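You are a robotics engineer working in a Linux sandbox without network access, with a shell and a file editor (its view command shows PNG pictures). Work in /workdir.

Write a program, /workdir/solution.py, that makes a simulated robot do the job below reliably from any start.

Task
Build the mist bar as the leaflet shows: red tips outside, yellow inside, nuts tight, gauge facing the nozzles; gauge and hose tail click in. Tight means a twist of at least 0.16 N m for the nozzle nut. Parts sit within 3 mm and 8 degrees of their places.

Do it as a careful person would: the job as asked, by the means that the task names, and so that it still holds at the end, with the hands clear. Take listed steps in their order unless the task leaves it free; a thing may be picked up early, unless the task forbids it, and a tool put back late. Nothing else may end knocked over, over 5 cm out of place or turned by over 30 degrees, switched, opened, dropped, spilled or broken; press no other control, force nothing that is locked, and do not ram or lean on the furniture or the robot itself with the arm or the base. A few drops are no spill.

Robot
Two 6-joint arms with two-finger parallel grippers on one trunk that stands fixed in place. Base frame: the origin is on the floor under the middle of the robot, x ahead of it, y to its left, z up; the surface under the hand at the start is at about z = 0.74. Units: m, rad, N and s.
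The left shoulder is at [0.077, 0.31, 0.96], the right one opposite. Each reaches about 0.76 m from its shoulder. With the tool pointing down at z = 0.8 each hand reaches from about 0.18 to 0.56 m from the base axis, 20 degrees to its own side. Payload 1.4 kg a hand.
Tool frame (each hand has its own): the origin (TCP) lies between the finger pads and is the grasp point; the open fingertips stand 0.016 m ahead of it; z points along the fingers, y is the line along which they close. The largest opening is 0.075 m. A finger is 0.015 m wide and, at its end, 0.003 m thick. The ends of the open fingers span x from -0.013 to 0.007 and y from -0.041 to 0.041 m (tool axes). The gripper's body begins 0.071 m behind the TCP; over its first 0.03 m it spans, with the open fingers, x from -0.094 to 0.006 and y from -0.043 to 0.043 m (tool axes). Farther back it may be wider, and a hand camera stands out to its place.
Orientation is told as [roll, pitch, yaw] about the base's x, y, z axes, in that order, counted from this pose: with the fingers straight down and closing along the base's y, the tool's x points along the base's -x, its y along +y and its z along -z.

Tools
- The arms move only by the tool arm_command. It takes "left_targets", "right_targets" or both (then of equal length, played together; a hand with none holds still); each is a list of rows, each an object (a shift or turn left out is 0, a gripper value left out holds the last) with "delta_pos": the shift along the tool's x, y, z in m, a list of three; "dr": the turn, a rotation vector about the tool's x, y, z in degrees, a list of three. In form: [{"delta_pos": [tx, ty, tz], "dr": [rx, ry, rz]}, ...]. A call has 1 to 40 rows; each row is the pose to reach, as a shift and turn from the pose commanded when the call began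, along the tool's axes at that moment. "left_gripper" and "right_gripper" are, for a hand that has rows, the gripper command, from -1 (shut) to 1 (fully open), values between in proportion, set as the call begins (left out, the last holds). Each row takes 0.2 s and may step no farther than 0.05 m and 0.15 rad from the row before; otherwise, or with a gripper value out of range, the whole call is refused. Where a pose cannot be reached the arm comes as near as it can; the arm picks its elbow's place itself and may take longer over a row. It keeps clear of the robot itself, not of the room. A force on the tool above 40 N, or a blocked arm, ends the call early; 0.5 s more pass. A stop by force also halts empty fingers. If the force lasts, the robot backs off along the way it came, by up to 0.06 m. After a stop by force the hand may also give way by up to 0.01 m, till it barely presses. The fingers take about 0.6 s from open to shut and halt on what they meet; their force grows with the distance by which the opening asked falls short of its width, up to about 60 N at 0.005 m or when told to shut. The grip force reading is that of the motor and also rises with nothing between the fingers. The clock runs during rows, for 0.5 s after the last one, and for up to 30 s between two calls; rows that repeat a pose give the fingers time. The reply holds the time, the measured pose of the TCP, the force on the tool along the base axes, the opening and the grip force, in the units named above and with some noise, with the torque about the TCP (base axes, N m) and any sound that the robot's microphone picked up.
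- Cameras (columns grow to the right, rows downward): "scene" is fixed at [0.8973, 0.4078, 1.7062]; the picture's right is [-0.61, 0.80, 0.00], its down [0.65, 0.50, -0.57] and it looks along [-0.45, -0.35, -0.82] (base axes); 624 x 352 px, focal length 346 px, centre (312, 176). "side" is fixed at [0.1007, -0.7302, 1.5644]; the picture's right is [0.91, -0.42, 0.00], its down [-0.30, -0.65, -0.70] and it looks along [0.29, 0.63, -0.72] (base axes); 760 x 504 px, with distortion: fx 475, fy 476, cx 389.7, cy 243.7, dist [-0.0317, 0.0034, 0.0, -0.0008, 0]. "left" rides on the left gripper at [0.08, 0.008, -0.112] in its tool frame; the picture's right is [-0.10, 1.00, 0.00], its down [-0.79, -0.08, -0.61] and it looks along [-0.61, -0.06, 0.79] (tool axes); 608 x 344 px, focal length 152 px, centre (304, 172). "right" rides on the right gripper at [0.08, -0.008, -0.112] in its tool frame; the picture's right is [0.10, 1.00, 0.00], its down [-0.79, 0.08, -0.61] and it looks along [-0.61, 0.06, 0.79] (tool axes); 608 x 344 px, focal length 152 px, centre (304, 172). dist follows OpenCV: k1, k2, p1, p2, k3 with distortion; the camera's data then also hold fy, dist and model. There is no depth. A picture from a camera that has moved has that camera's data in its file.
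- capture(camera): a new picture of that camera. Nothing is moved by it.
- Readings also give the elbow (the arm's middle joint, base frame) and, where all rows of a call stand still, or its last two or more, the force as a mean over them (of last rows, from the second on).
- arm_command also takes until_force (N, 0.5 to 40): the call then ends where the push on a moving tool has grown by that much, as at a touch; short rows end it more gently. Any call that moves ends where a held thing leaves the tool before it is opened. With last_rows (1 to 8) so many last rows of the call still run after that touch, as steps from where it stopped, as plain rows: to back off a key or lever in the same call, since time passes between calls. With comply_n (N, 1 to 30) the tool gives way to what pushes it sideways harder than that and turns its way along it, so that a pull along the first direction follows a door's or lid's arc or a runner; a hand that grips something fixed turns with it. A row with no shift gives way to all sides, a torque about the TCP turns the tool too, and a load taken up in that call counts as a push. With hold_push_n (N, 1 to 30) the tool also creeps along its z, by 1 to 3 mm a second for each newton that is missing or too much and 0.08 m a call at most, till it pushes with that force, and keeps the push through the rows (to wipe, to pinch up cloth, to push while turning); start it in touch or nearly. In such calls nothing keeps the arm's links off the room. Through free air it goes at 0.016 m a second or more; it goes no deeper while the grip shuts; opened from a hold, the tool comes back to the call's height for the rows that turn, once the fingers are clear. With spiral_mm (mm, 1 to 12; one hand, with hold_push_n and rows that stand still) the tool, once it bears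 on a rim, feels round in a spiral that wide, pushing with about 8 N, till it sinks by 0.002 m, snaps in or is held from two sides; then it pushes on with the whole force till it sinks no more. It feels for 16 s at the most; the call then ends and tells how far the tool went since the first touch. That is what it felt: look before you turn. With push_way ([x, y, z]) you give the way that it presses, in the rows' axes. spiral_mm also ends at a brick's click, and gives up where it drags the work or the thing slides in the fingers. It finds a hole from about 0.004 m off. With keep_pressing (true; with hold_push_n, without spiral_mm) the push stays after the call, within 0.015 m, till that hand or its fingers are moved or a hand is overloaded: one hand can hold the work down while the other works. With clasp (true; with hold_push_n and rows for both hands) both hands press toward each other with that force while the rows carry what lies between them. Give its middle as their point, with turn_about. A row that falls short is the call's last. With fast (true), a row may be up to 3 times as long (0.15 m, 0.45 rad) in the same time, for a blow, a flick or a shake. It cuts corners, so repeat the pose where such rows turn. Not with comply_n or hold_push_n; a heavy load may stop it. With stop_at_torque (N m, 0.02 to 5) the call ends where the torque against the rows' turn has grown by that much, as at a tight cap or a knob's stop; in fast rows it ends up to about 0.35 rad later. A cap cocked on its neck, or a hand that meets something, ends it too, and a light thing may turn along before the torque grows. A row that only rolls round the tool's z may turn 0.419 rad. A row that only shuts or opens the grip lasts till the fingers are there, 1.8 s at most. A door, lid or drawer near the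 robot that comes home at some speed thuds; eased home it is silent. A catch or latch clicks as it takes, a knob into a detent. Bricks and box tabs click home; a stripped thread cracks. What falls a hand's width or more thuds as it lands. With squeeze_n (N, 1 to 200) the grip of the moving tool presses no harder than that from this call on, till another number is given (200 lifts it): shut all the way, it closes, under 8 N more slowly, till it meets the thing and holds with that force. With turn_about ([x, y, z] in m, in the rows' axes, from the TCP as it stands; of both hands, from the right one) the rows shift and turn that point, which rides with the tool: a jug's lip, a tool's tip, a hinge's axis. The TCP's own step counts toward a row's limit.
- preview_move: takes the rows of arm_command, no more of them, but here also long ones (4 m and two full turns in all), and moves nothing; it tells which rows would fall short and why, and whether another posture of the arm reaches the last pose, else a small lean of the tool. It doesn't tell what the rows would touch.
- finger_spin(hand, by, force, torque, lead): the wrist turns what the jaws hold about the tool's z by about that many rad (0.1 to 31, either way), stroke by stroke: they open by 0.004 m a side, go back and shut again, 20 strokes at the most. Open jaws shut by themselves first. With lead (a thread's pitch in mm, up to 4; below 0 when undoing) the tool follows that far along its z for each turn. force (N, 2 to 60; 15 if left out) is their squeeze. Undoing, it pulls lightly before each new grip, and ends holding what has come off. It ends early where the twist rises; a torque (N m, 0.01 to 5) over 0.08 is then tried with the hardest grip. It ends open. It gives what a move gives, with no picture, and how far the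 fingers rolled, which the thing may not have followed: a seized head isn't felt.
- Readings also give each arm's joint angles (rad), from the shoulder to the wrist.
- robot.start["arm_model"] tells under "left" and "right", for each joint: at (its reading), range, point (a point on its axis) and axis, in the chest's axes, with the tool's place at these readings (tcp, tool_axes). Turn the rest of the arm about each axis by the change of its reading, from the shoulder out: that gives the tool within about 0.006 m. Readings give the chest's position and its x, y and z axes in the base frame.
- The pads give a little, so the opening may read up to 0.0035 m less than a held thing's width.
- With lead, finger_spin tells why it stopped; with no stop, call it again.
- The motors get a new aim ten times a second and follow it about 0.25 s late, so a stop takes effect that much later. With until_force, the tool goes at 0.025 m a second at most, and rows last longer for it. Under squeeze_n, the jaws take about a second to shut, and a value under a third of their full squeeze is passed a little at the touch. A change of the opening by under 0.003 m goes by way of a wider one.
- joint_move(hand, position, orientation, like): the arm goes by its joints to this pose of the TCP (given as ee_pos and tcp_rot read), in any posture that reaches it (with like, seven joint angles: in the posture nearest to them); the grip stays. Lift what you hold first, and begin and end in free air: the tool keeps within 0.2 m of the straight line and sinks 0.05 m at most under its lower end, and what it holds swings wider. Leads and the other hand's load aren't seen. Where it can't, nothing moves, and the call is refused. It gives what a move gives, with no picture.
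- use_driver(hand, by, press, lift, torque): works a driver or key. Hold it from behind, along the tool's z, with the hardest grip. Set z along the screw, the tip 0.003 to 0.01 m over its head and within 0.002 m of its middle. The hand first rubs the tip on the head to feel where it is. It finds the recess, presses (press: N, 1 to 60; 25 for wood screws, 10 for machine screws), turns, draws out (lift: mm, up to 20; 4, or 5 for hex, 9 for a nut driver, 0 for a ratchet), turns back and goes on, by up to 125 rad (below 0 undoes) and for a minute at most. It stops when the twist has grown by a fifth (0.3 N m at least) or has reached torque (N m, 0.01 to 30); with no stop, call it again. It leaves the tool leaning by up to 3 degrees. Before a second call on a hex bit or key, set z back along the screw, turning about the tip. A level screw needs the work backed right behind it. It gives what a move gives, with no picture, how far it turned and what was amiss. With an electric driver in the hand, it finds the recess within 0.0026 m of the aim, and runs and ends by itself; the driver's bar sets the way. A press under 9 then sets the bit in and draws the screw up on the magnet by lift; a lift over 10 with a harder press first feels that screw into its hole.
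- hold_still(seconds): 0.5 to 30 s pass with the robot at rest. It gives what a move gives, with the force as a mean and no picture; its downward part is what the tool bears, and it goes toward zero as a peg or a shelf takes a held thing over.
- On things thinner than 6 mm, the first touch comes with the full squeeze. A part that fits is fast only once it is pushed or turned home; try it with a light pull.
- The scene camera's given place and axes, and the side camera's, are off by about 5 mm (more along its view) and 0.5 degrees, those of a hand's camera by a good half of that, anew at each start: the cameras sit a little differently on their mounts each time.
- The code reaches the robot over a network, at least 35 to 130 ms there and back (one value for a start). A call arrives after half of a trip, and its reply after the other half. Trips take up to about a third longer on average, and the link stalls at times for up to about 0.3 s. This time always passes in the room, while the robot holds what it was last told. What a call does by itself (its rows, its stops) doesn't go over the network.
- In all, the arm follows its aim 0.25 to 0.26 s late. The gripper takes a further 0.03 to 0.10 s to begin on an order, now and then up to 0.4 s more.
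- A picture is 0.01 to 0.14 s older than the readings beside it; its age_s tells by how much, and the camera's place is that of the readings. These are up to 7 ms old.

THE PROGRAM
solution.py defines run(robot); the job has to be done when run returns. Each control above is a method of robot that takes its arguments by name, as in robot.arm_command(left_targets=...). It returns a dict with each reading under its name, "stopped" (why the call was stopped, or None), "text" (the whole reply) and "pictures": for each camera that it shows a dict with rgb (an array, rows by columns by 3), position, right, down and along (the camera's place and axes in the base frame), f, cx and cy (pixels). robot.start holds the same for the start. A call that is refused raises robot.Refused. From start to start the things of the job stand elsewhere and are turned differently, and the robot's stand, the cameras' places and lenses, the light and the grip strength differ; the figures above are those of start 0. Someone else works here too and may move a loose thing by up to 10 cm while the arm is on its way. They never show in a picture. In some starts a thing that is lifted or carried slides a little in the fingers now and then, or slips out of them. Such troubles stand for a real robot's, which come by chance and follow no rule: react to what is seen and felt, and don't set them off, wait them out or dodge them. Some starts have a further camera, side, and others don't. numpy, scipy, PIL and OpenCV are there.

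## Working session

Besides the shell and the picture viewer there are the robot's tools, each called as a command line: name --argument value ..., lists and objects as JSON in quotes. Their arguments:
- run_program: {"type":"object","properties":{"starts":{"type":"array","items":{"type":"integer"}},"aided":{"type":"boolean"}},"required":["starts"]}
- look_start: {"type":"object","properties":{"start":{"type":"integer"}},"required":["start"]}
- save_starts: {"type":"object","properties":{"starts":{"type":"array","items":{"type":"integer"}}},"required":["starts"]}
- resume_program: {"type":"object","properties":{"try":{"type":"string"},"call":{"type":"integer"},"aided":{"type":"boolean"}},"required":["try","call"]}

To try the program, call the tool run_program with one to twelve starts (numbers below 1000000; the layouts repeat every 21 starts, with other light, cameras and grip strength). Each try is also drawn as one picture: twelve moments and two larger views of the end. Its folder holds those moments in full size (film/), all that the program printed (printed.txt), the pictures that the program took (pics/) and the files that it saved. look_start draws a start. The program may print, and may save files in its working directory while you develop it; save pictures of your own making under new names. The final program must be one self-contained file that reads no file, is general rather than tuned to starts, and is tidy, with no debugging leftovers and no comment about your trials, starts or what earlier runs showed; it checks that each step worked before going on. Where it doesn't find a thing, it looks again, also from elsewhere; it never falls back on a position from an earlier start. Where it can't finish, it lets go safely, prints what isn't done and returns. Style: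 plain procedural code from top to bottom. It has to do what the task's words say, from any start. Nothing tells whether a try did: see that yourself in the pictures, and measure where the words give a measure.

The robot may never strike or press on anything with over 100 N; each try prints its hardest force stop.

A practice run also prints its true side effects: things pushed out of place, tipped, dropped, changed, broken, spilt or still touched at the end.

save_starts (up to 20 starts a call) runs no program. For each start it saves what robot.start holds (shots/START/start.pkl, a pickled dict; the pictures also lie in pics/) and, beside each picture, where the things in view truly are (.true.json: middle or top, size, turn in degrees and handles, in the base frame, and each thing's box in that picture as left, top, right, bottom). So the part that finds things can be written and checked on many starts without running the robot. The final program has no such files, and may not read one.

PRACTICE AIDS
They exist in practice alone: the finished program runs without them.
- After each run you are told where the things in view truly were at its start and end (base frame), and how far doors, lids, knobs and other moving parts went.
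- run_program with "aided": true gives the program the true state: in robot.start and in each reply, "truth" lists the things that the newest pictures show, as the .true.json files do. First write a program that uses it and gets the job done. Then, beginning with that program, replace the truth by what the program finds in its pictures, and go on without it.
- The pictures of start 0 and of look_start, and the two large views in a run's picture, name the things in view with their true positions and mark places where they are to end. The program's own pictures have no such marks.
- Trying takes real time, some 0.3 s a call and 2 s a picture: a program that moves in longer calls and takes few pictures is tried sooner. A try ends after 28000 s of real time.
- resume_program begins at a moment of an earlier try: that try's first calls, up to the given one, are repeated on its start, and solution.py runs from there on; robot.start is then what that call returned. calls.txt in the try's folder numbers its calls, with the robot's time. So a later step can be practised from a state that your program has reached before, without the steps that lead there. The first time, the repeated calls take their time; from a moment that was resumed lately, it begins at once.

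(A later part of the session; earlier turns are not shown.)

run_program --starts '[63,64,66,69,70,76,78,80,81,82]' --aided true

```text
start 63: the program ran to its end; ended at 1948 s after 954 calls; force stops 0; side effects: none; picture: runs/032_start63/film.png
truly, at the start (base frame, m): mist bar manifold middle [0.515, -0.003, 0.775], turned -89.0 degrees; nozzle strainer middle [0.389, 0.36, 0.763], turned 25.0 degrees; red spray tip middle [0.577, 0.3, 0.757], turned 30.0 degrees; nozzle strainer middle [0.445, 0.447, 0.755], turned -31.0 degrees; yellow spray tip middle [0.685, 0.311, 0.749], turned 150.0 degrees; nozzle strainer middle [0.644, 0.028, 0.755], turned 170.0 degrees; yellow spray tip middle [0.383, 0.085, 0.749], turned -127.0 degrees; nozzle strainer middle [0.647, -0.08, 0.755], turned 105.0 degrees; red spray tip middle [0.351, 0.352, 0.749], turned -7.0 degrees; nozzle nut middle [0.443, -0.507, 0.751], turned -22.0 degrees; nozzle nut middle [0.364, -0.11, 0.751], turned -134.0 degrees; nozzle nut middle [0.454, -0.357, 0.759], turned -179.0 degrees; nozzle nut middle [0.517, -0.158, 0.756], turned -148.0 degrees; pressure gauge middle [0.631, 0.211, 0.787], turned -133.0 degrees; hose tail middle [0.344, -0.245, 0.768], turned 63.0 degrees; white fittings board middle [0.507, -0.295, 0.749], turned -90.0 degrees
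truly, at the end (base frame, m): mist bar manifold middle [0.515, -0.004, 0.775], turned -89.0 degrees; nozzle strainer middle [0.493, 0.024, 0.804], turned -5.0 degrees; red spray tip middle [0.496, -0.091, 0.824], turned 31.0 degrees; nozzle strainer middle [0.492, 0.082, 0.804], turned -75.0 degrees; yellow spray tip middle [0.493, 0.024, 0.824], turned 122.0 degrees; nozzle strainer middle [0.494, -0.034, 0.804], turned -165.0 degrees; yellow spray tip middle [0.495, -0.033, 0.824], turned -131.0 degrees; nozzle strainer middle [0.496, -0.091, 0.803], turned 114.0 degrees; red spray tip middle [0.492, 0.082, 0.824], turned -43.0 degrees; nozzle nut middle [0.496, -0.091, 0.814], turned -48.0 degrees; nozzle nut middle [0.492, 0.083, 0.814], turned -166.0 degrees; nozzle nut middle [0.495, -0.033, 0.814], turned -128.0 degrees; nozzle nut middle [0.493, 0.025, 0.814], turned 86.0 degrees; pressure gauge middle [0.561, 0.055, 0.826], turned -90.0 degrees; hose tail middle [0.563, -0.061, 0.814], turned 64.0 degrees; white fittings board middle [0.507, -0.295, 0.749], turned -90.0 degrees
fitted 14 loose 0
sim 1948 s, real 2103 s, cpu 188 s, 215 views, 262 MB

start 64: the program ran to its end; ended at 2010 s after 909 calls; force stops 0; side effects: none; picture: runs/032_start64/film.png
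truly, at the start (base frame, m): mist bar manifold middle [0.534, 0.052, 0.775], turned -93.0 degrees; nozzle strainer middle [0.395, 0.543, 0.755], turned -61.0 degrees; red spray tip middle [0.445, 0.417, 0.757], turned -7.0 degrees; nozzle strainer middle [0.578, 0.26, 0.763], turned 131.0 degrees; yellow spray tip middle [0.402, 0.451, 0.757], turned 14.0 degrees; nozzle strainer middle [0.523, 0.243, 0.763], turned -77.0 degrees; yellow spray tip middle [0.389, 0.34, 0.757], turned -7.0 degrees; nozzle strainer middle [0.492, 0.433, 0.763], turned -41.0 degrees; red spray tip middle [0.727, 0.132, 0.749], turned 2.0 degrees; nozzle nut middle [0.454, -0.225, 0.759], turned -9.0 degrees; nozzle nut middle [0.383, -0.211, 0.751], turned 9.0 degrees; nozzle nut middle [0.703, -0.246, 0.759], turned 134.0 degrees; nozzle nut middle [0.441, -0.428, 0.751], turned 46.0 degrees; pressure gauge middle [0.654, 0.421, 0.787], turned -16.0 degrees; hose tail middle [0.404, -0.112, 0.768], turned -42.0 degrees; white parts board middle [0.522, 0.358, 0.75], turned -93.0 degrees
truly, at the end (base frame, m): mist bar manifold middle [0.532, 0.052, 0.775], turned -93.0 degrees; nozzle strainer middle [0.516, 0.139, 0.804], turned -127.0 degrees; red spray tip middle [0.516, 0.14, 0.824], turned -85.0 degrees; nozzle strainer middle [0.51, 0.024, 0.804], turned 105.0 degrees; yellow spray tip middle [0.513, 0.082, 0.824], turned -43.0 degrees; nozzle strainer middle [0.506, -0.034, 0.803], turned -103.0 degrees; yellow spray tip middle [0.509, 0.024, 0.824], turned -43.0 degrees; nozzle strainer middle [0.513, 0.082, 0.804], turned 121.0 degrees; red spray tip middle [0.506, -0.034, 0.824], turned -14.0 degrees; nozzle nut middle [0.513, 0.082, 0.814], turned 50.0 degrees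; nozzle nut middle [0.516, 0.14, 0.814], turned 61.0 degrees; nozzle nut middle [0.51, 0.024, 0.814], turned 157.0 degrees; nozzle nut middle [0.506, -0.034, 0.814], turned 15.0 degrees; pressure gauge middle [0.582, 0.107, 0.826], turned -93.0 degrees; hose tail middle [0.576, -0.009, 0.814], turned -38.0 degrees; white parts board middle [0.521, 0.359, 0.75], turned -94.0 degrees
fitted 14 loose 0
sim 2010 s, real 2300 s, cpu 262 s, 231 views, 262 MB

start 66: the program ran to its end; ended at 2001 s after 963 calls; force stops 0; side effects: none; picture: runs/032_start66/film.png
truly, at the start (base frame, m): mist bar manifold middle [0.518, 0.088, 0.775], turned -90.0 degrees; nozzle strainer middle [0.621, 0.11, 0.755], turned -16.0 degrees; red spray tip middle [0.38, 0.053, 0.749], turned 19.0 degrees; nozzle strainer middle [0.437, 0.27, 0.763], turned 160.0 degrees; yellow spray tip middle [0.356, 0.287, 0.747], turned -88.0 degrees; nozzle strainer middle [0.622, 0.053, 0.755], turned 54.0 degrees; yellow spray tip middle [0.504, 0.309, 0.757], turned 169.0 degrees; nozzle strainer middle [0.338, 0.267, 0.755], turned -109.0 degrees; red spray tip middle [0.604, 0.399, 0.757], turned -27.0 degrees; nozzle nut middle [0.513, -0.143, 0.759], turned 18.0 degrees; nozzle nut middle [0.555, -0.276, 0.759], turned -103.0 degrees; nozzle nut middle [0.404, -0.343, 0.751], turned -174.0 degrees; nozzle nut middle [0.362, -0.257, 0.751], turned -92.0 degrees; pressure gauge middle [0.632, 0.293, 0.787], turned -38.0 degrees; hose tail middle [0.477, -0.405, 0.768], turned -151.0 degrees; white parts board middle [0.507, 0.385, 0.75], turned -90.0 degrees
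truly, at the end (base frame, m): mist bar manifold middle [0.516, 0.087, 0.775], turned -90.0 degrees; nozzle strainer middle [0.494, 0.058, 0.804], turned -27.0 degrees; red spray tip middle [0.494, 0.001, 0.824], turned 25.0 degrees; nozzle strainer middle [0.495, 0.174, 0.804], turned 149.0 degrees; yellow spray tip middle [0.495, 0.058, 0.824], turned 164.0 degrees; nozzle strainer middle [0.494, 0.001, 0.804], turned 32.0 degrees; yellow spray tip middle [0.495, 0.116, 0.824], turned 148.0 degrees; nozzle strainer middle [0.495, 0.116, 0.804], turned -130.0 degrees; red spray tip middle [0.495, 0.174, 0.824], turned -87.0 degrees; nozzle nut middle [0.495, 0.175, 0.814], turned 4.0 degrees; nozzle nut middle [0.495, 0.059, 0.814], turned -57.0 degrees; nozzle nut middle [0.495, 0.001, 0.814], turned -131.0 degrees; nozzle nut middle [0.495, 0.117, 0.814], turned -50.0 degrees; pressure gauge middle [0.563, 0.145, 0.826], turned -91.0 degrees; hose tail middle [0.563, 0.029, 0.814], turned -91.0 degrees; white parts board middle [0.507, 0.385, 0.75], turned -90.0 degrees
fitted 14 loose 0
sim 2001 s, real 2238 s, cpu 233 s, 222 views, 261 MB

start 69: the program ran to its end; ended at 1844 s after 863 calls; force stops 0; side effects: none; picture: runs/032_start69/film.png
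truly, at the start (base frame, m): mist bar manifold middle [0.518, -0.011, 0.775], turned -88.0 degrees; nozzle strainer middle [0.55, 0.323, 0.763], turned 134.0 degrees; red spray tip middle [0.598, 0.249, 0.757], turned -72.0 degrees; nozzle strainer middle [0.5, 0.279, 0.763], turned -93.0 degrees; yellow spray tip middle [0.498, 0.503, 0.749], turned 12.0 degrees; nozzle strainer middle [0.529, 0.141, 0.755], turned 29.0 degrees; yellow spray tip middle [0.687, -0.039, 0.749], turned 3.0 degrees; nozzle strainer middle [0.336, -0.093, 0.755], turned -70.0 degrees; red spray tip middle [0.379, 0.094, 0.749], turned 166.0 degrees; nozzle nut middle [0.493, -0.263, 0.759], turned -51.0 degrees; nozzle nut middle [0.407, -0.042, 0.751], turned 63.0 degrees; nozzle nut middle [0.547, -0.223, 0.759], turned -21.0 degrees; nozzle nut middle [0.584, -0.299, 0.759], turned -145.0 degrees; pressure gauge middle [0.632, 0.344, 0.787], turned -67.0 degrees; hose tail middle [0.396, -0.182, 0.776], turned 5.0 degrees; white fittings board middle [0.522, -0.284, 0.749], turned -91.0 degrees
truly, at the end (base frame, m): mist bar manifold middle [0.516, -0.013, 0.775], turned -88.0 degrees; nozzle strainer middle [0.492, 0.073, 0.804], turned 105.0 degrees; red spray tip middle [0.493, 0.073, 0.824], turned -102.0 degrees; yellow spray tip middle [0.494, 0.015, 0.824], turned -38.0 degrees; nozzle strainer middle [0.496, -0.043, 0.804], turned 31.0 degrees; yellow spray tip middle [0.496, -0.043, 0.824], turned -8.0 degrees; red spray tip middle [0.498, -0.1, 0.824], turned 160.0 degrees; nozzle nut middle [0.496, -0.043, 0.814], turned -5.0 degrees; nozzle nut middle [0.492, 0.073, 0.814], turned 40.0 degrees; nozzle nut middle [0.494, 0.015, 0.814], turned 17.0 degrees;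 nozzle nut middle [0.498, -0.101, 0.814], turned -120.0 degrees; pressure gauge middle [0.561, 0.047, 0.826], turned -88.0 degrees; hose tail middle [0.565, -0.069, 0.814], turned -1.0 degrees; white parts board middle [0.513, 0.29, 0.75], turned -90.0 degrees; white fittings board middle [0.522, -0.284, 0.749], turned -91.0 degrees
fitted 14 loose 0
sim 1844 s, real 2093 s, cpu 201 s, 207 views, 260 MB

start 70: the program ran to its end; ended at 2130 s after 992 calls; force stops 0; side effects: none; picture: runs/032_start70/film.png
truly, at the start (base frame, m): mist bar manifold middle [0.505, -0.068, 0.775], turned -128.0 degrees; nozzle strainer middle [0.362, 0.207, 0.755], turned -119.0 degrees; red spray tip middle [0.549, 0.201, 0.757], turned -120.0 degrees; nozzle strainer middle [0.409, 0.313, 0.763], turned 47.0 degrees; yellow spray tip middle [0.588, 0.286, 0.757], turned -122.0 degrees; nozzle strainer middle [0.337, 0.293, 0.755], turned 179.0 degrees; yellow spray tip middle [0.348, 0.16, 0.749], turned 32.0 degrees; nozzle strainer middle [0.46, 0.245, 0.763], turned 177.0 degrees; red spray tip middle [0.354, 0.257, 0.749], turned 24.0 degrees; nozzle nut middle [0.589, -0.434, 0.759], turned 43.0 degrees; nozzle nut middle [0.453, -0.416, 0.759], turned -17.0 degrees; nozzle nut middle [0.329, -0.106, 0.751], turned 148.0 degrees; nozzle nut middle [0.519, -0.465, 0.759], turned -115.0 degrees; pressure gauge middle [0.696, 0.218, 0.779], turned -155.0 degrees; hose tail middle [0.35, -0.501, 0.768], turned 17.0 degrees; white parts board middle [0.507, 0.235, 0.75], turned -90.0 degrees
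truly, at the end (base frame, m): mist bar manifold middle [0.504, -0.068, 0.775], turned -127.0 degrees; nozzle strainer middle [0.434, -0.125, 0.804], turned -156.0 degrees; red spray tip middle [0.434, -0.125, 0.824], turned -171.0 degrees; nozzle strainer middle [0.539, 0.013, 0.804], turned 8.0 degrees; yellow spray tip middle [0.504, -0.033, 0.824], turned -158.0 degrees; nozzle strainer middle [0.504, -0.033, 0.804], turned 113.0 degrees; yellow spray tip middle [0.469, -0.079, 0.824], turned 10.0 degrees; nozzle strainer middle [0.469, -0.079, 0.804], turned 135.0 degrees; red spray tip middle [0.54, 0.013, 0.824], turned -6.0 degrees; nozzle nut middle [0.469, -0.079, 0.814], turned 88.0 degrees; nozzle nut middle [0.504, -0.033, 0.814], turned 0.0 degrees; nozzle nut middle [0.54, 0.013, 0.814], turned -174.0 degrees; nozzle nut middle [0.434, -0.125, 0.814], turned -107.0 degrees; pressure gauge middle [0.576, -0.051, 0.826], turned -128.0 degrees; hose tail middle [0.506, -0.143, 0.814], turned 70.0 degrees; white fittings board middle [0.507, -0.345, 0.749], turned -90.0 degrees
fitted 14 loose 0
sim 2130 s, real 2332 s, cpu 257 s, 236 views, 260 MB

start 76: the program ran to its end; ended at 1853 s after 869 calls; force stops 0; side effects: none; picture: runs/032_start76/film.png
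truly, at the start (base frame, m): mist bar manifold middle [0.543, 0.195, 0.775], turned 81.0 degrees; nozzle strainer middle [0.634, 0.449, 0.763], turned 111.0 degrees; red spray tip middle [0.625, 0.57, 0.757], turned 11.0 degrees; nozzle strainer middle [0.661, 0.299, 0.755], turned 33.0 degrees; yellow spray tip middle [0.41, 0.272, 0.749], turned 11.0 degrees; nozzle strainer middle [0.538, 0.461, 0.763], turned -74.0 degrees; yellow spray tip middle [0.667, 0.153, 0.749], turned 122.0 degrees; nozzle strainer middle [0.517, 0.382, 0.763], turned -110.0 degrees; red spray tip middle [0.356, 0.454, 0.749], turned -77.0 degrees; nozzle nut middle [0.358, 0.133, 0.751], turned -172.0 degrees; nozzle nut middle [0.42, 0.106, 0.751], turned -152.0 degrees; nozzle nut middle [0.405, -0.255, 0.751], turned -142.0 degrees; nozzle nut middle [0.488, -0.291, 0.751], turned -86.0 degrees; pressure gauge middle [0.447, 0.675, 0.779], turned -164.0 degrees; hose tail middle [0.497, -0.158, 0.776], turned -32.0 degrees; white fittings board middle [0.517, -0.088, 0.749], turned -91.0 degrees
truly, at the end (base frame, m): mist bar manifold middle [0.543, 0.195, 0.775], turned 81.0 degrees; nozzle strainer middle [0.567, 0.22, 0.804], turned 80.0 degrees; red spray tip middle [0.577, 0.278, 0.824], turned -20.0 degrees; nozzle strainer middle [0.55, 0.106, 0.804], turned 10.0 degrees; yellow spray tip middle [0.567, 0.22, 0.824], turned 2.0 degrees; nozzle strainer middle [0.576, 0.278, 0.804], turned -99.0 degrees; yellow spray tip middle [0.559, 0.163, 0.824], turned 129.0 degrees; nozzle strainer middle [0.559, 0.163, 0.804], turned -132.0 degrees; red spray tip middle [0.55, 0.106, 0.824], turned -114.0 degrees; nozzle nut middle [0.577, 0.278, 0.814], turned -160.0 degrees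; nozzle nut middle [0.568, 0.22, 0.814], turned 161.0 degrees; nozzle nut middle [0.559, 0.163, 0.814], turned -90.0 degrees; nozzle nut middle [0.551, 0.106, 0.814], turned -43.0 degrees; pressure gauge middle [0.488, 0.145, 0.826], turned 81.0 degrees; hose tail middle [0.505, 0.259, 0.814], turned 12.0 degrees; white parts board middle [0.508, 0.508, 0.75], turned -91.0 degrees
fitted 14 loose 0
sim 1853 s, real 2069 s, cpu 180 s, 205 views, 261 MB

start 78: the program ran to its end; ended at 2201 s after 1074 calls; force stops 0; side effects: none; picture: runs/032_start78/film.png
truly, at the start (base frame, m): mist bar manifold middle [0.581, 0.016, 0.775], turned -88.0 degrees; nozzle strainer middle [0.594, 0.37, 0.763], turned -104.0 degrees; red spray tip middle [0.413, 0.319, 0.757], turned -157.0 degrees; nozzle strainer middle [0.418, 0.454, 0.755], turned -61.0 degrees; yellow spray tip middle [0.587, 0.286, 0.757], turned 8.0 degrees; nozzle strainer middle [0.424, 0.403, 0.763], turned 162.0 degrees; yellow spray tip middle [0.548, 0.316, 0.757], turned 139.0 degrees; nozzle strainer middle [0.696, 0.013, 0.755], turned -155.0 degrees; red spray tip middle [0.437, -0.01, 0.749], turned 43.0 degrees; nozzle nut middle [0.467, -0.074, 0.751], turned -125.0 degrees; nozzle nut middle [0.389, -0.393, 0.751], turned 54.0 degrees; nozzle nut middle [0.501, -0.459, 0.751], turned -130.0 degrees; nozzle nut middle [0.438, -0.171, 0.759], turned -129.0 degrees; pressure gauge middle [0.641, 0.347, 0.787], turned -121.0 degrees; hose tail middle [0.598, -0.19, 0.776], turned -120.0 degrees; white fittings board middle [0.557, -0.295, 0.749], turned -90.0 degrees
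truly, at the end (base frame, m): mist bar manifold middle [0.58, 0.015, 0.775], turned -87.0 degrees; nozzle strainer middle [0.56, -0.015, 0.804], turned -118.0 degrees; red spray tip middle [0.556, 0.101, 0.824], turned -175.0 degrees; yellow spray tip middle [0.558, 0.043, 0.824], turned -19.0 degrees; nozzle strainer middle [0.557, 0.043, 0.804], turned 127.0 degrees; yellow spray tip middle [0.56, -0.014, 0.824], turned 109.0 degrees; red spray tip middle [0.562, -0.072, 0.824], turned 29.0 degrees; nozzle nut middle [0.555, 0.101, 0.814], turned -92.0 degrees; nozzle nut middle [0.56, -0.015, 0.814], turned 85.0 degrees; nozzle nut middle [0.563, -0.072, 0.814], turned -123.0 degrees; nozzle nut middle [0.558, 0.043, 0.814], turned -68.0 degrees; pressure gauge middle [0.625, 0.075, 0.826], turned -88.0 degrees; hose tail middle [0.63, -0.041, 0.814], turned -118.0 degrees; white fittings board middle [0.557, -0.295, 0.749], turned -90.0 degrees; white parts board middle [0.539, 0.284, 0.75], turned -89.0 degrees
fitted 14 loose 0
sim 2201 s, real 2356 s, cpu 227 s, 246 views, 270 MB

start 80: the program ran to its end; ended at 2077 s after 1009 calls; force stops 0; side effects: none; picture: runs/032_start80/film.png
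truly, at the start (base frame, m): mist bar manifold middle [0.463, -0.219, 0.775], turned 161.0 degrees; nozzle strainer middle [0.534, -0.038, 0.763], turned -42.0 degrees; red spray tip middle [0.348, 0.183, 0.749], turned -130.0 degrees; nozzle strainer middle [0.345, -0.085, 0.755], turned -5.0 degrees; yellow spray tip middle [0.425, -0.064, 0.749], turned 149.0 degrees; nozzle strainer middle [0.686, 0.028, 0.755], turned -137.0 degrees; yellow spray tip middle [0.37, 0.273, 0.749], turned -133.0 degrees; nozzle strainer middle [0.505, 0.086, 0.763], turned 126.0 degrees; red spray tip middle [0.625, 0.176, 0.757], turned 161.0 degrees; nozzle nut middle [0.434, -0.375, 0.759], turned -39.0 degrees; nozzle nut middle [0.356, -0.573, 0.751], turned -15.0 degrees; nozzle nut middle [0.605, -0.555, 0.759], turned -134.0 degrees; nozzle nut middle [0.559, -0.383, 0.759], turned -28.0 degrees; pressure gauge middle [0.583, 0.011, 0.787], turned -92.0 degrees; hose tail middle [0.331, -0.421, 0.768], turned 137.0 degrees; white fittings board middle [0.538, -0.49, 0.749], turned -89.0 degrees
truly, at the end (base frame, m): mist bar manifold middle [0.461, -0.219, 0.775], turned 161.0 degrees; nozzle strainer middle [0.496, -0.208, 0.804], turned -63.0 degrees; red spray tip middle [0.386, -0.17, 0.824], turned 173.0 degrees; nozzle strainer middle [0.55, -0.227, 0.804], turned -38.0 degrees; yellow spray tip middle [0.496, -0.208, 0.824], turned 117.0 degrees; nozzle strainer middle [0.44, -0.189, 0.804], turned 167.0 degrees; yellow spray tip middle [0.441, -0.189, 0.824], turned 155.0 degrees; nozzle strainer middle [0.386, -0.17, 0.804], turned -30.0 degrees; red spray tip middle [0.55, -0.227, 0.824], turned 99.0 degrees; nozzle nut middle [0.386, -0.17, 0.814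], turned -7.0 degrees; nozzle nut middle [0.55, -0.227, 0.814], turned 42.0 degrees; nozzle nut middle [0.496, -0.208, 0.814], turned -113.0 degrees; nozzle nut middle [0.441, -0.189, 0.814], turned -9.0 degrees; pressure gauge middle [0.501, -0.282, 0.826], turned 161.0 degrees; hose tail middle [0.391, -0.244, 0.814], turned -174.0 degrees; white fittings board middle [0.538, -0.49, 0.749], turned -89.0 degrees
fitted 14 loose 0
sim 2077 s, real 2225 s, cpu 256 s, 250 views, 263 MB

start 81: the program ran to its end; ended at 2073 s after 998 calls; force stops 0; side effects: none; picture: runs/032_start81/film.png
truly, at the start (base frame, m): mist bar manifold middle [0.528, 0.125, 0.775], turned 89.0 degrees; nozzle strainer middle [0.405, 0.196, 0.755], turned -95.0 degrees; red spray tip middle [0.617, 0.352, 0.747], turned 107.0 degrees; nozzle strainer middle [0.634, 0.542, 0.755], turned 49.0 degrees; yellow spray tip middle [0.291, 0.533, 0.749], turned 51.0 degrees; nozzle strainer middle [0.492, 0.397, 0.763], turned 134.0 degrees; yellow spray tip middle [0.642, 0.399, 0.749], turned 32.0 degrees; nozzle strainer middle [0.403, 0.248, 0.755], turned 78.0 degrees; red spray tip middle [0.499, 0.637, 0.749], turned -86.0 degrees; nozzle nut middle [0.295, -0.164, 0.751], turned -169.0 degrees; nozzle nut middle [0.328, 0.074, 0.751], turned -1.0 degrees; nozzle nut middle [0.568, -0.093, 0.759], turned 98.0 degrees; nozzle nut middle [0.469, -0.29, 0.759], turned 149.0 degrees; pressure gauge middle [0.344, 0.309, 0.787], turned -77.0 degrees; hose tail middle [0.331, 0.189, 0.768], turned 10.0 degrees; white fittings board middle [0.482, -0.164, 0.749], turned -91.0 degrees
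truly, at the end (base frame, m): mist bar manifold middle [0.526, 0.126, 0.775], turned 90.0 degrees; nozzle strainer middle [0.546, 0.039, 0.804], turned -125.0 degrees; red spray tip middle [0.546, 0.039, 0.824], turned 97.0 degrees; nozzle strainer middle [0.548, 0.212, 0.804], turned 11.0 degrees; yellow spray tip middle [0.548, 0.154, 0.824], turned 4.0 degrees; nozzle strainer middle [0.547, 0.154, 0.804], turned 102.0 degrees; yellow spray tip middle [0.547, 0.096, 0.824], turned -5.0 degrees; nozzle strainer middle [0.547, 0.096, 0.804], turned 72.0 degrees; red spray tip middle [0.548, 0.212, 0.824], turned -137.0 degrees; nozzle nut middle [0.547, 0.096, 0.814], turned -66.0 degrees; nozzle nut middle [0.548, 0.212, 0.814], turned 19.0 degrees; nozzle nut middle [0.548, 0.154, 0.814], turned 128.0 degrees; nozzle nut middle [0.547, 0.038, 0.814], turned 179.0 degrees; pressure gauge middle [0.479, 0.068, 0.826], turned 89.0 degrees; hose tail middle [0.48, 0.184, 0.814], turned 24.0 degrees; white parts board middle [0.457, 0.435, 0.75], turned -90.0 degrees
fitted 14 loose 0
sim 2073 s, real 2320 s, cpu 227 s, 233 views, 260 MB

start 82: the program ran to its end; ended at 1806 s after 871 calls; force stops 0; side effects: none; picture: runs/032_start82/film.png
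truly, at the start (base frame, m): mist bar manifold middle [0.524, 0.103, 0.775], turned -91.0 degrees; nozzle strainer middle [0.341, 0.252, 0.755], turned 83.0 degrees; red spray tip middle [0.58, 0.479, 0.757], turned 117.0 degrees; nozzle strainer middle [0.681, 0.372, 0.755], turned 133.0 degrees; yellow spray tip middle [0.455, 0.458, 0.757], turned 48.0 degrees; nozzle strainer middle [0.54, 0.612, 0.755], turned -133.0 degrees; yellow spray tip middle [0.461, 0.341, 0.757], turned 54.0 degrees; nozzle strainer middle [0.451, 0.563, 0.755], turned -158.0 degrees; red spray tip middle [0.367, 0.114, 0.749], turned -165.0 degrees; nozzle nut middle [0.563, -0.363, 0.751], turned 149.0 degrees; nozzle nut middle [0.473, -0.198, 0.759], turned -42.0 degrees; nozzle nut middle [0.644, 0.027, 0.751], turned -102.0 degrees; nozzle nut middle [0.61, -0.233, 0.759], turned -116.0 degrees; pressure gauge middle [0.403, 0.299, 0.787], turned -74.0 degrees; hose tail middle [0.418, 0.215, 0.768], turned 24.0 degrees; white parts board middle [0.507, 0.385, 0.75], turned -90.0 degrees
truly, at the end (base frame, m): mist bar manifold middle [0.523, 0.102, 0.775], turned -91.0 degrees; nozzle strainer middle [0.501, 0.015, 0.804], turned 44.0 degrees; red spray tip middle [0.504, 0.189, 0.824], turned 87.0 degrees; nozzle strainer middle [0.501, 0.073, 0.804], turned 107.0 degrees; yellow spray tip middle [0.503, 0.131, 0.824], turned 8.0 degrees; nozzle strainer middle [0.504, 0.189, 0.804], turned -179.0 degrees; yellow spray tip middle [0.502, 0.073, 0.824], turned 16.0 degrees; nozzle strainer middle [0.503, 0.131, 0.803], turned 154.0 degrees; red spray tip middle [0.501, 0.015, 0.824], turned -167.0 degrees; nozzle nut middle [0.501, 0.015, 0.814], turned -167.0 degrees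; nozzle nut middle [0.503, 0.131, 0.814], turned -116.0 degrees; nozzle nut middle [0.504, 0.189, 0.814], turned -88.0 degrees; nozzle nut middle [0.502, 0.073, 0.814], turned -56.0 degrees; pressure gauge middle [0.571, 0.159, 0.826], turned -91.0 degrees; hose tail middle [0.569, 0.043, 0.814], turned -7.0 degrees; white parts board middle [0.507, 0.385, 0.75], turned -90.0 degrees
fitted 14 loose 0
sim 1806 s, real 2031 s, cpu 189 s, 206 views, 262 MB
```

```bash
cd /workdir; for s in 63 64 66 69 70 76 78 80 81 82; do echo "== $s"; W=110 tools/g 032_start$s 0 9999 "SLID|NOT |GONE|LOST|BLOCKER|MISSING|TIGHT|REFUSED|ROUGH|MOVED|dragged|anchor|!" "snap"; done; cat runs/032_start63/printed.txt; ls runs/032_start63
```

```text
== 63
 1 anchor left False [0. 0.2 -0.2 -0. -0.1 -1.3]
 6 anchor right False [0. -0.7 1. -0.2 0.1 -0.6]
 403 held 0.52 0.66 0.72 [0.8 0.1 0.1 8.9] [1.5 0.2 0.6 141.8] 0.0156 SLID err [-3. -0.8 -0.3] tilt 1 yaw -167
 865 held 0.53 0.69 0.89 [0.8 -0.1 0.3 -0.3] [-0.7 -0. 0.3 -168.8] 0.0274 SLID err [-2.3 -0.3 -2.5] tilt 8 yaw
== 64
 1 anchor left False [0. 0.1 -0.1 -0.5 -0.8 -0.7]
 6 anchor right False [0. 0. 0. 0. 0. 0.]
 342 GONE strainer [0.4875 0.4359 0.7754] False
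 488 NOT TAKEN strainer [0.4346 0.3507 0.7585] False
== 66
 1 anchor left False [0. -0.7 0.6 -1. -1.5 0.2]
 6 anchor right False [0. 0. 0. 0. 0. 0.]
 697 NOT TAKEN yellow tip [0.3577 0.2869 0.7474] False
 735 NOT TAKEN yellow tip [0.3565 0.2864 0.7479] False
== 69
 1 anchor left False [0. 0. 0.1 -0.2 -0.2 -0.1]
 6 anchor right False [0. -0.2 -0.2 0.3 0. -0.5]
== 70
 1 anchor left False [0. -0.9 1.1 -1.1 0.3 1.1]
 6 anchor right False [0. 0. -0. -0. -0. 1.1]
 411 GONE strainer [0.4609 0.2413 0.7736] False
== 76
 1 anchor left False [0. 0.1 -0. -0.1 -0. -0.3]
 6 anchor right False [0. 0.8 -1. 0. 0. -2.2]
== 78
 1 anchor left False [0. -0.8 0.8 0.1 0. 1.5]
 6 anchor right False [0. 0. 0. 0. 0. 0.]
 501 held 0.13 0.72 0.00 [-1.4 -0. 0. 0.7] [3.1 -0. -0. 16.3] 0.0155 SLID err [-1.9 -2.1 1.6] tilt 0 yaw -155.
 765 GONE yellow tip [0.5519 0.315 0.7571] False
2110 held 0.59 0.77 0.86 [-1.1 0.1 0.2 3.1] [-0.8 0.3 0.5 236.] 0.0226 SLID err [-0.4 -1. -1.] tilt 0 yaw -118
== 80
 1 anchor left False [0. -0. 0. -0. -0. 0.6]
 6 anchor right False [0. -0.1 0.1 0. 0. 0.2]
 477 GONE strainer [0.4983 0.0837 0.7728] False
== 81
 1 anchor left False [0. 0.2 -0.1 -0.1 0. 0.3]
 6 anchor right False [0. 0.9 -1.1 0. 0. -0.3]
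== 82
 1 anchor left False [0. -1.2 1. -1.5 -0.5 0.4]
 6 anchor right False [0. 0. 0.3 -0.4 0. -1.2]
 402 held 0.51 0.63 0.66 [-0.1 -0.1 0.1 1.5] [-0.6 0.1 0.1 43.1] 0.0163 SLID err [0.8 2.6 2.9] tilt 0 yaw 133.
 405 held 0.54 0.65 0.68 [0.6 -0. 0.3 -1.3] [1.6 0.1 0.8 157.] 0.0156 SLID err [1.7 2.8 3.5] tilt 0 yaw 133.0
fitted 14 loose 0
sim 1948 s, real 2103 s, cpu 188 s, 215 views, 262 MB
calls.txt
dbg.pkl
film
film.png
out.txt
pics
printed.txt
solution.py
views
```

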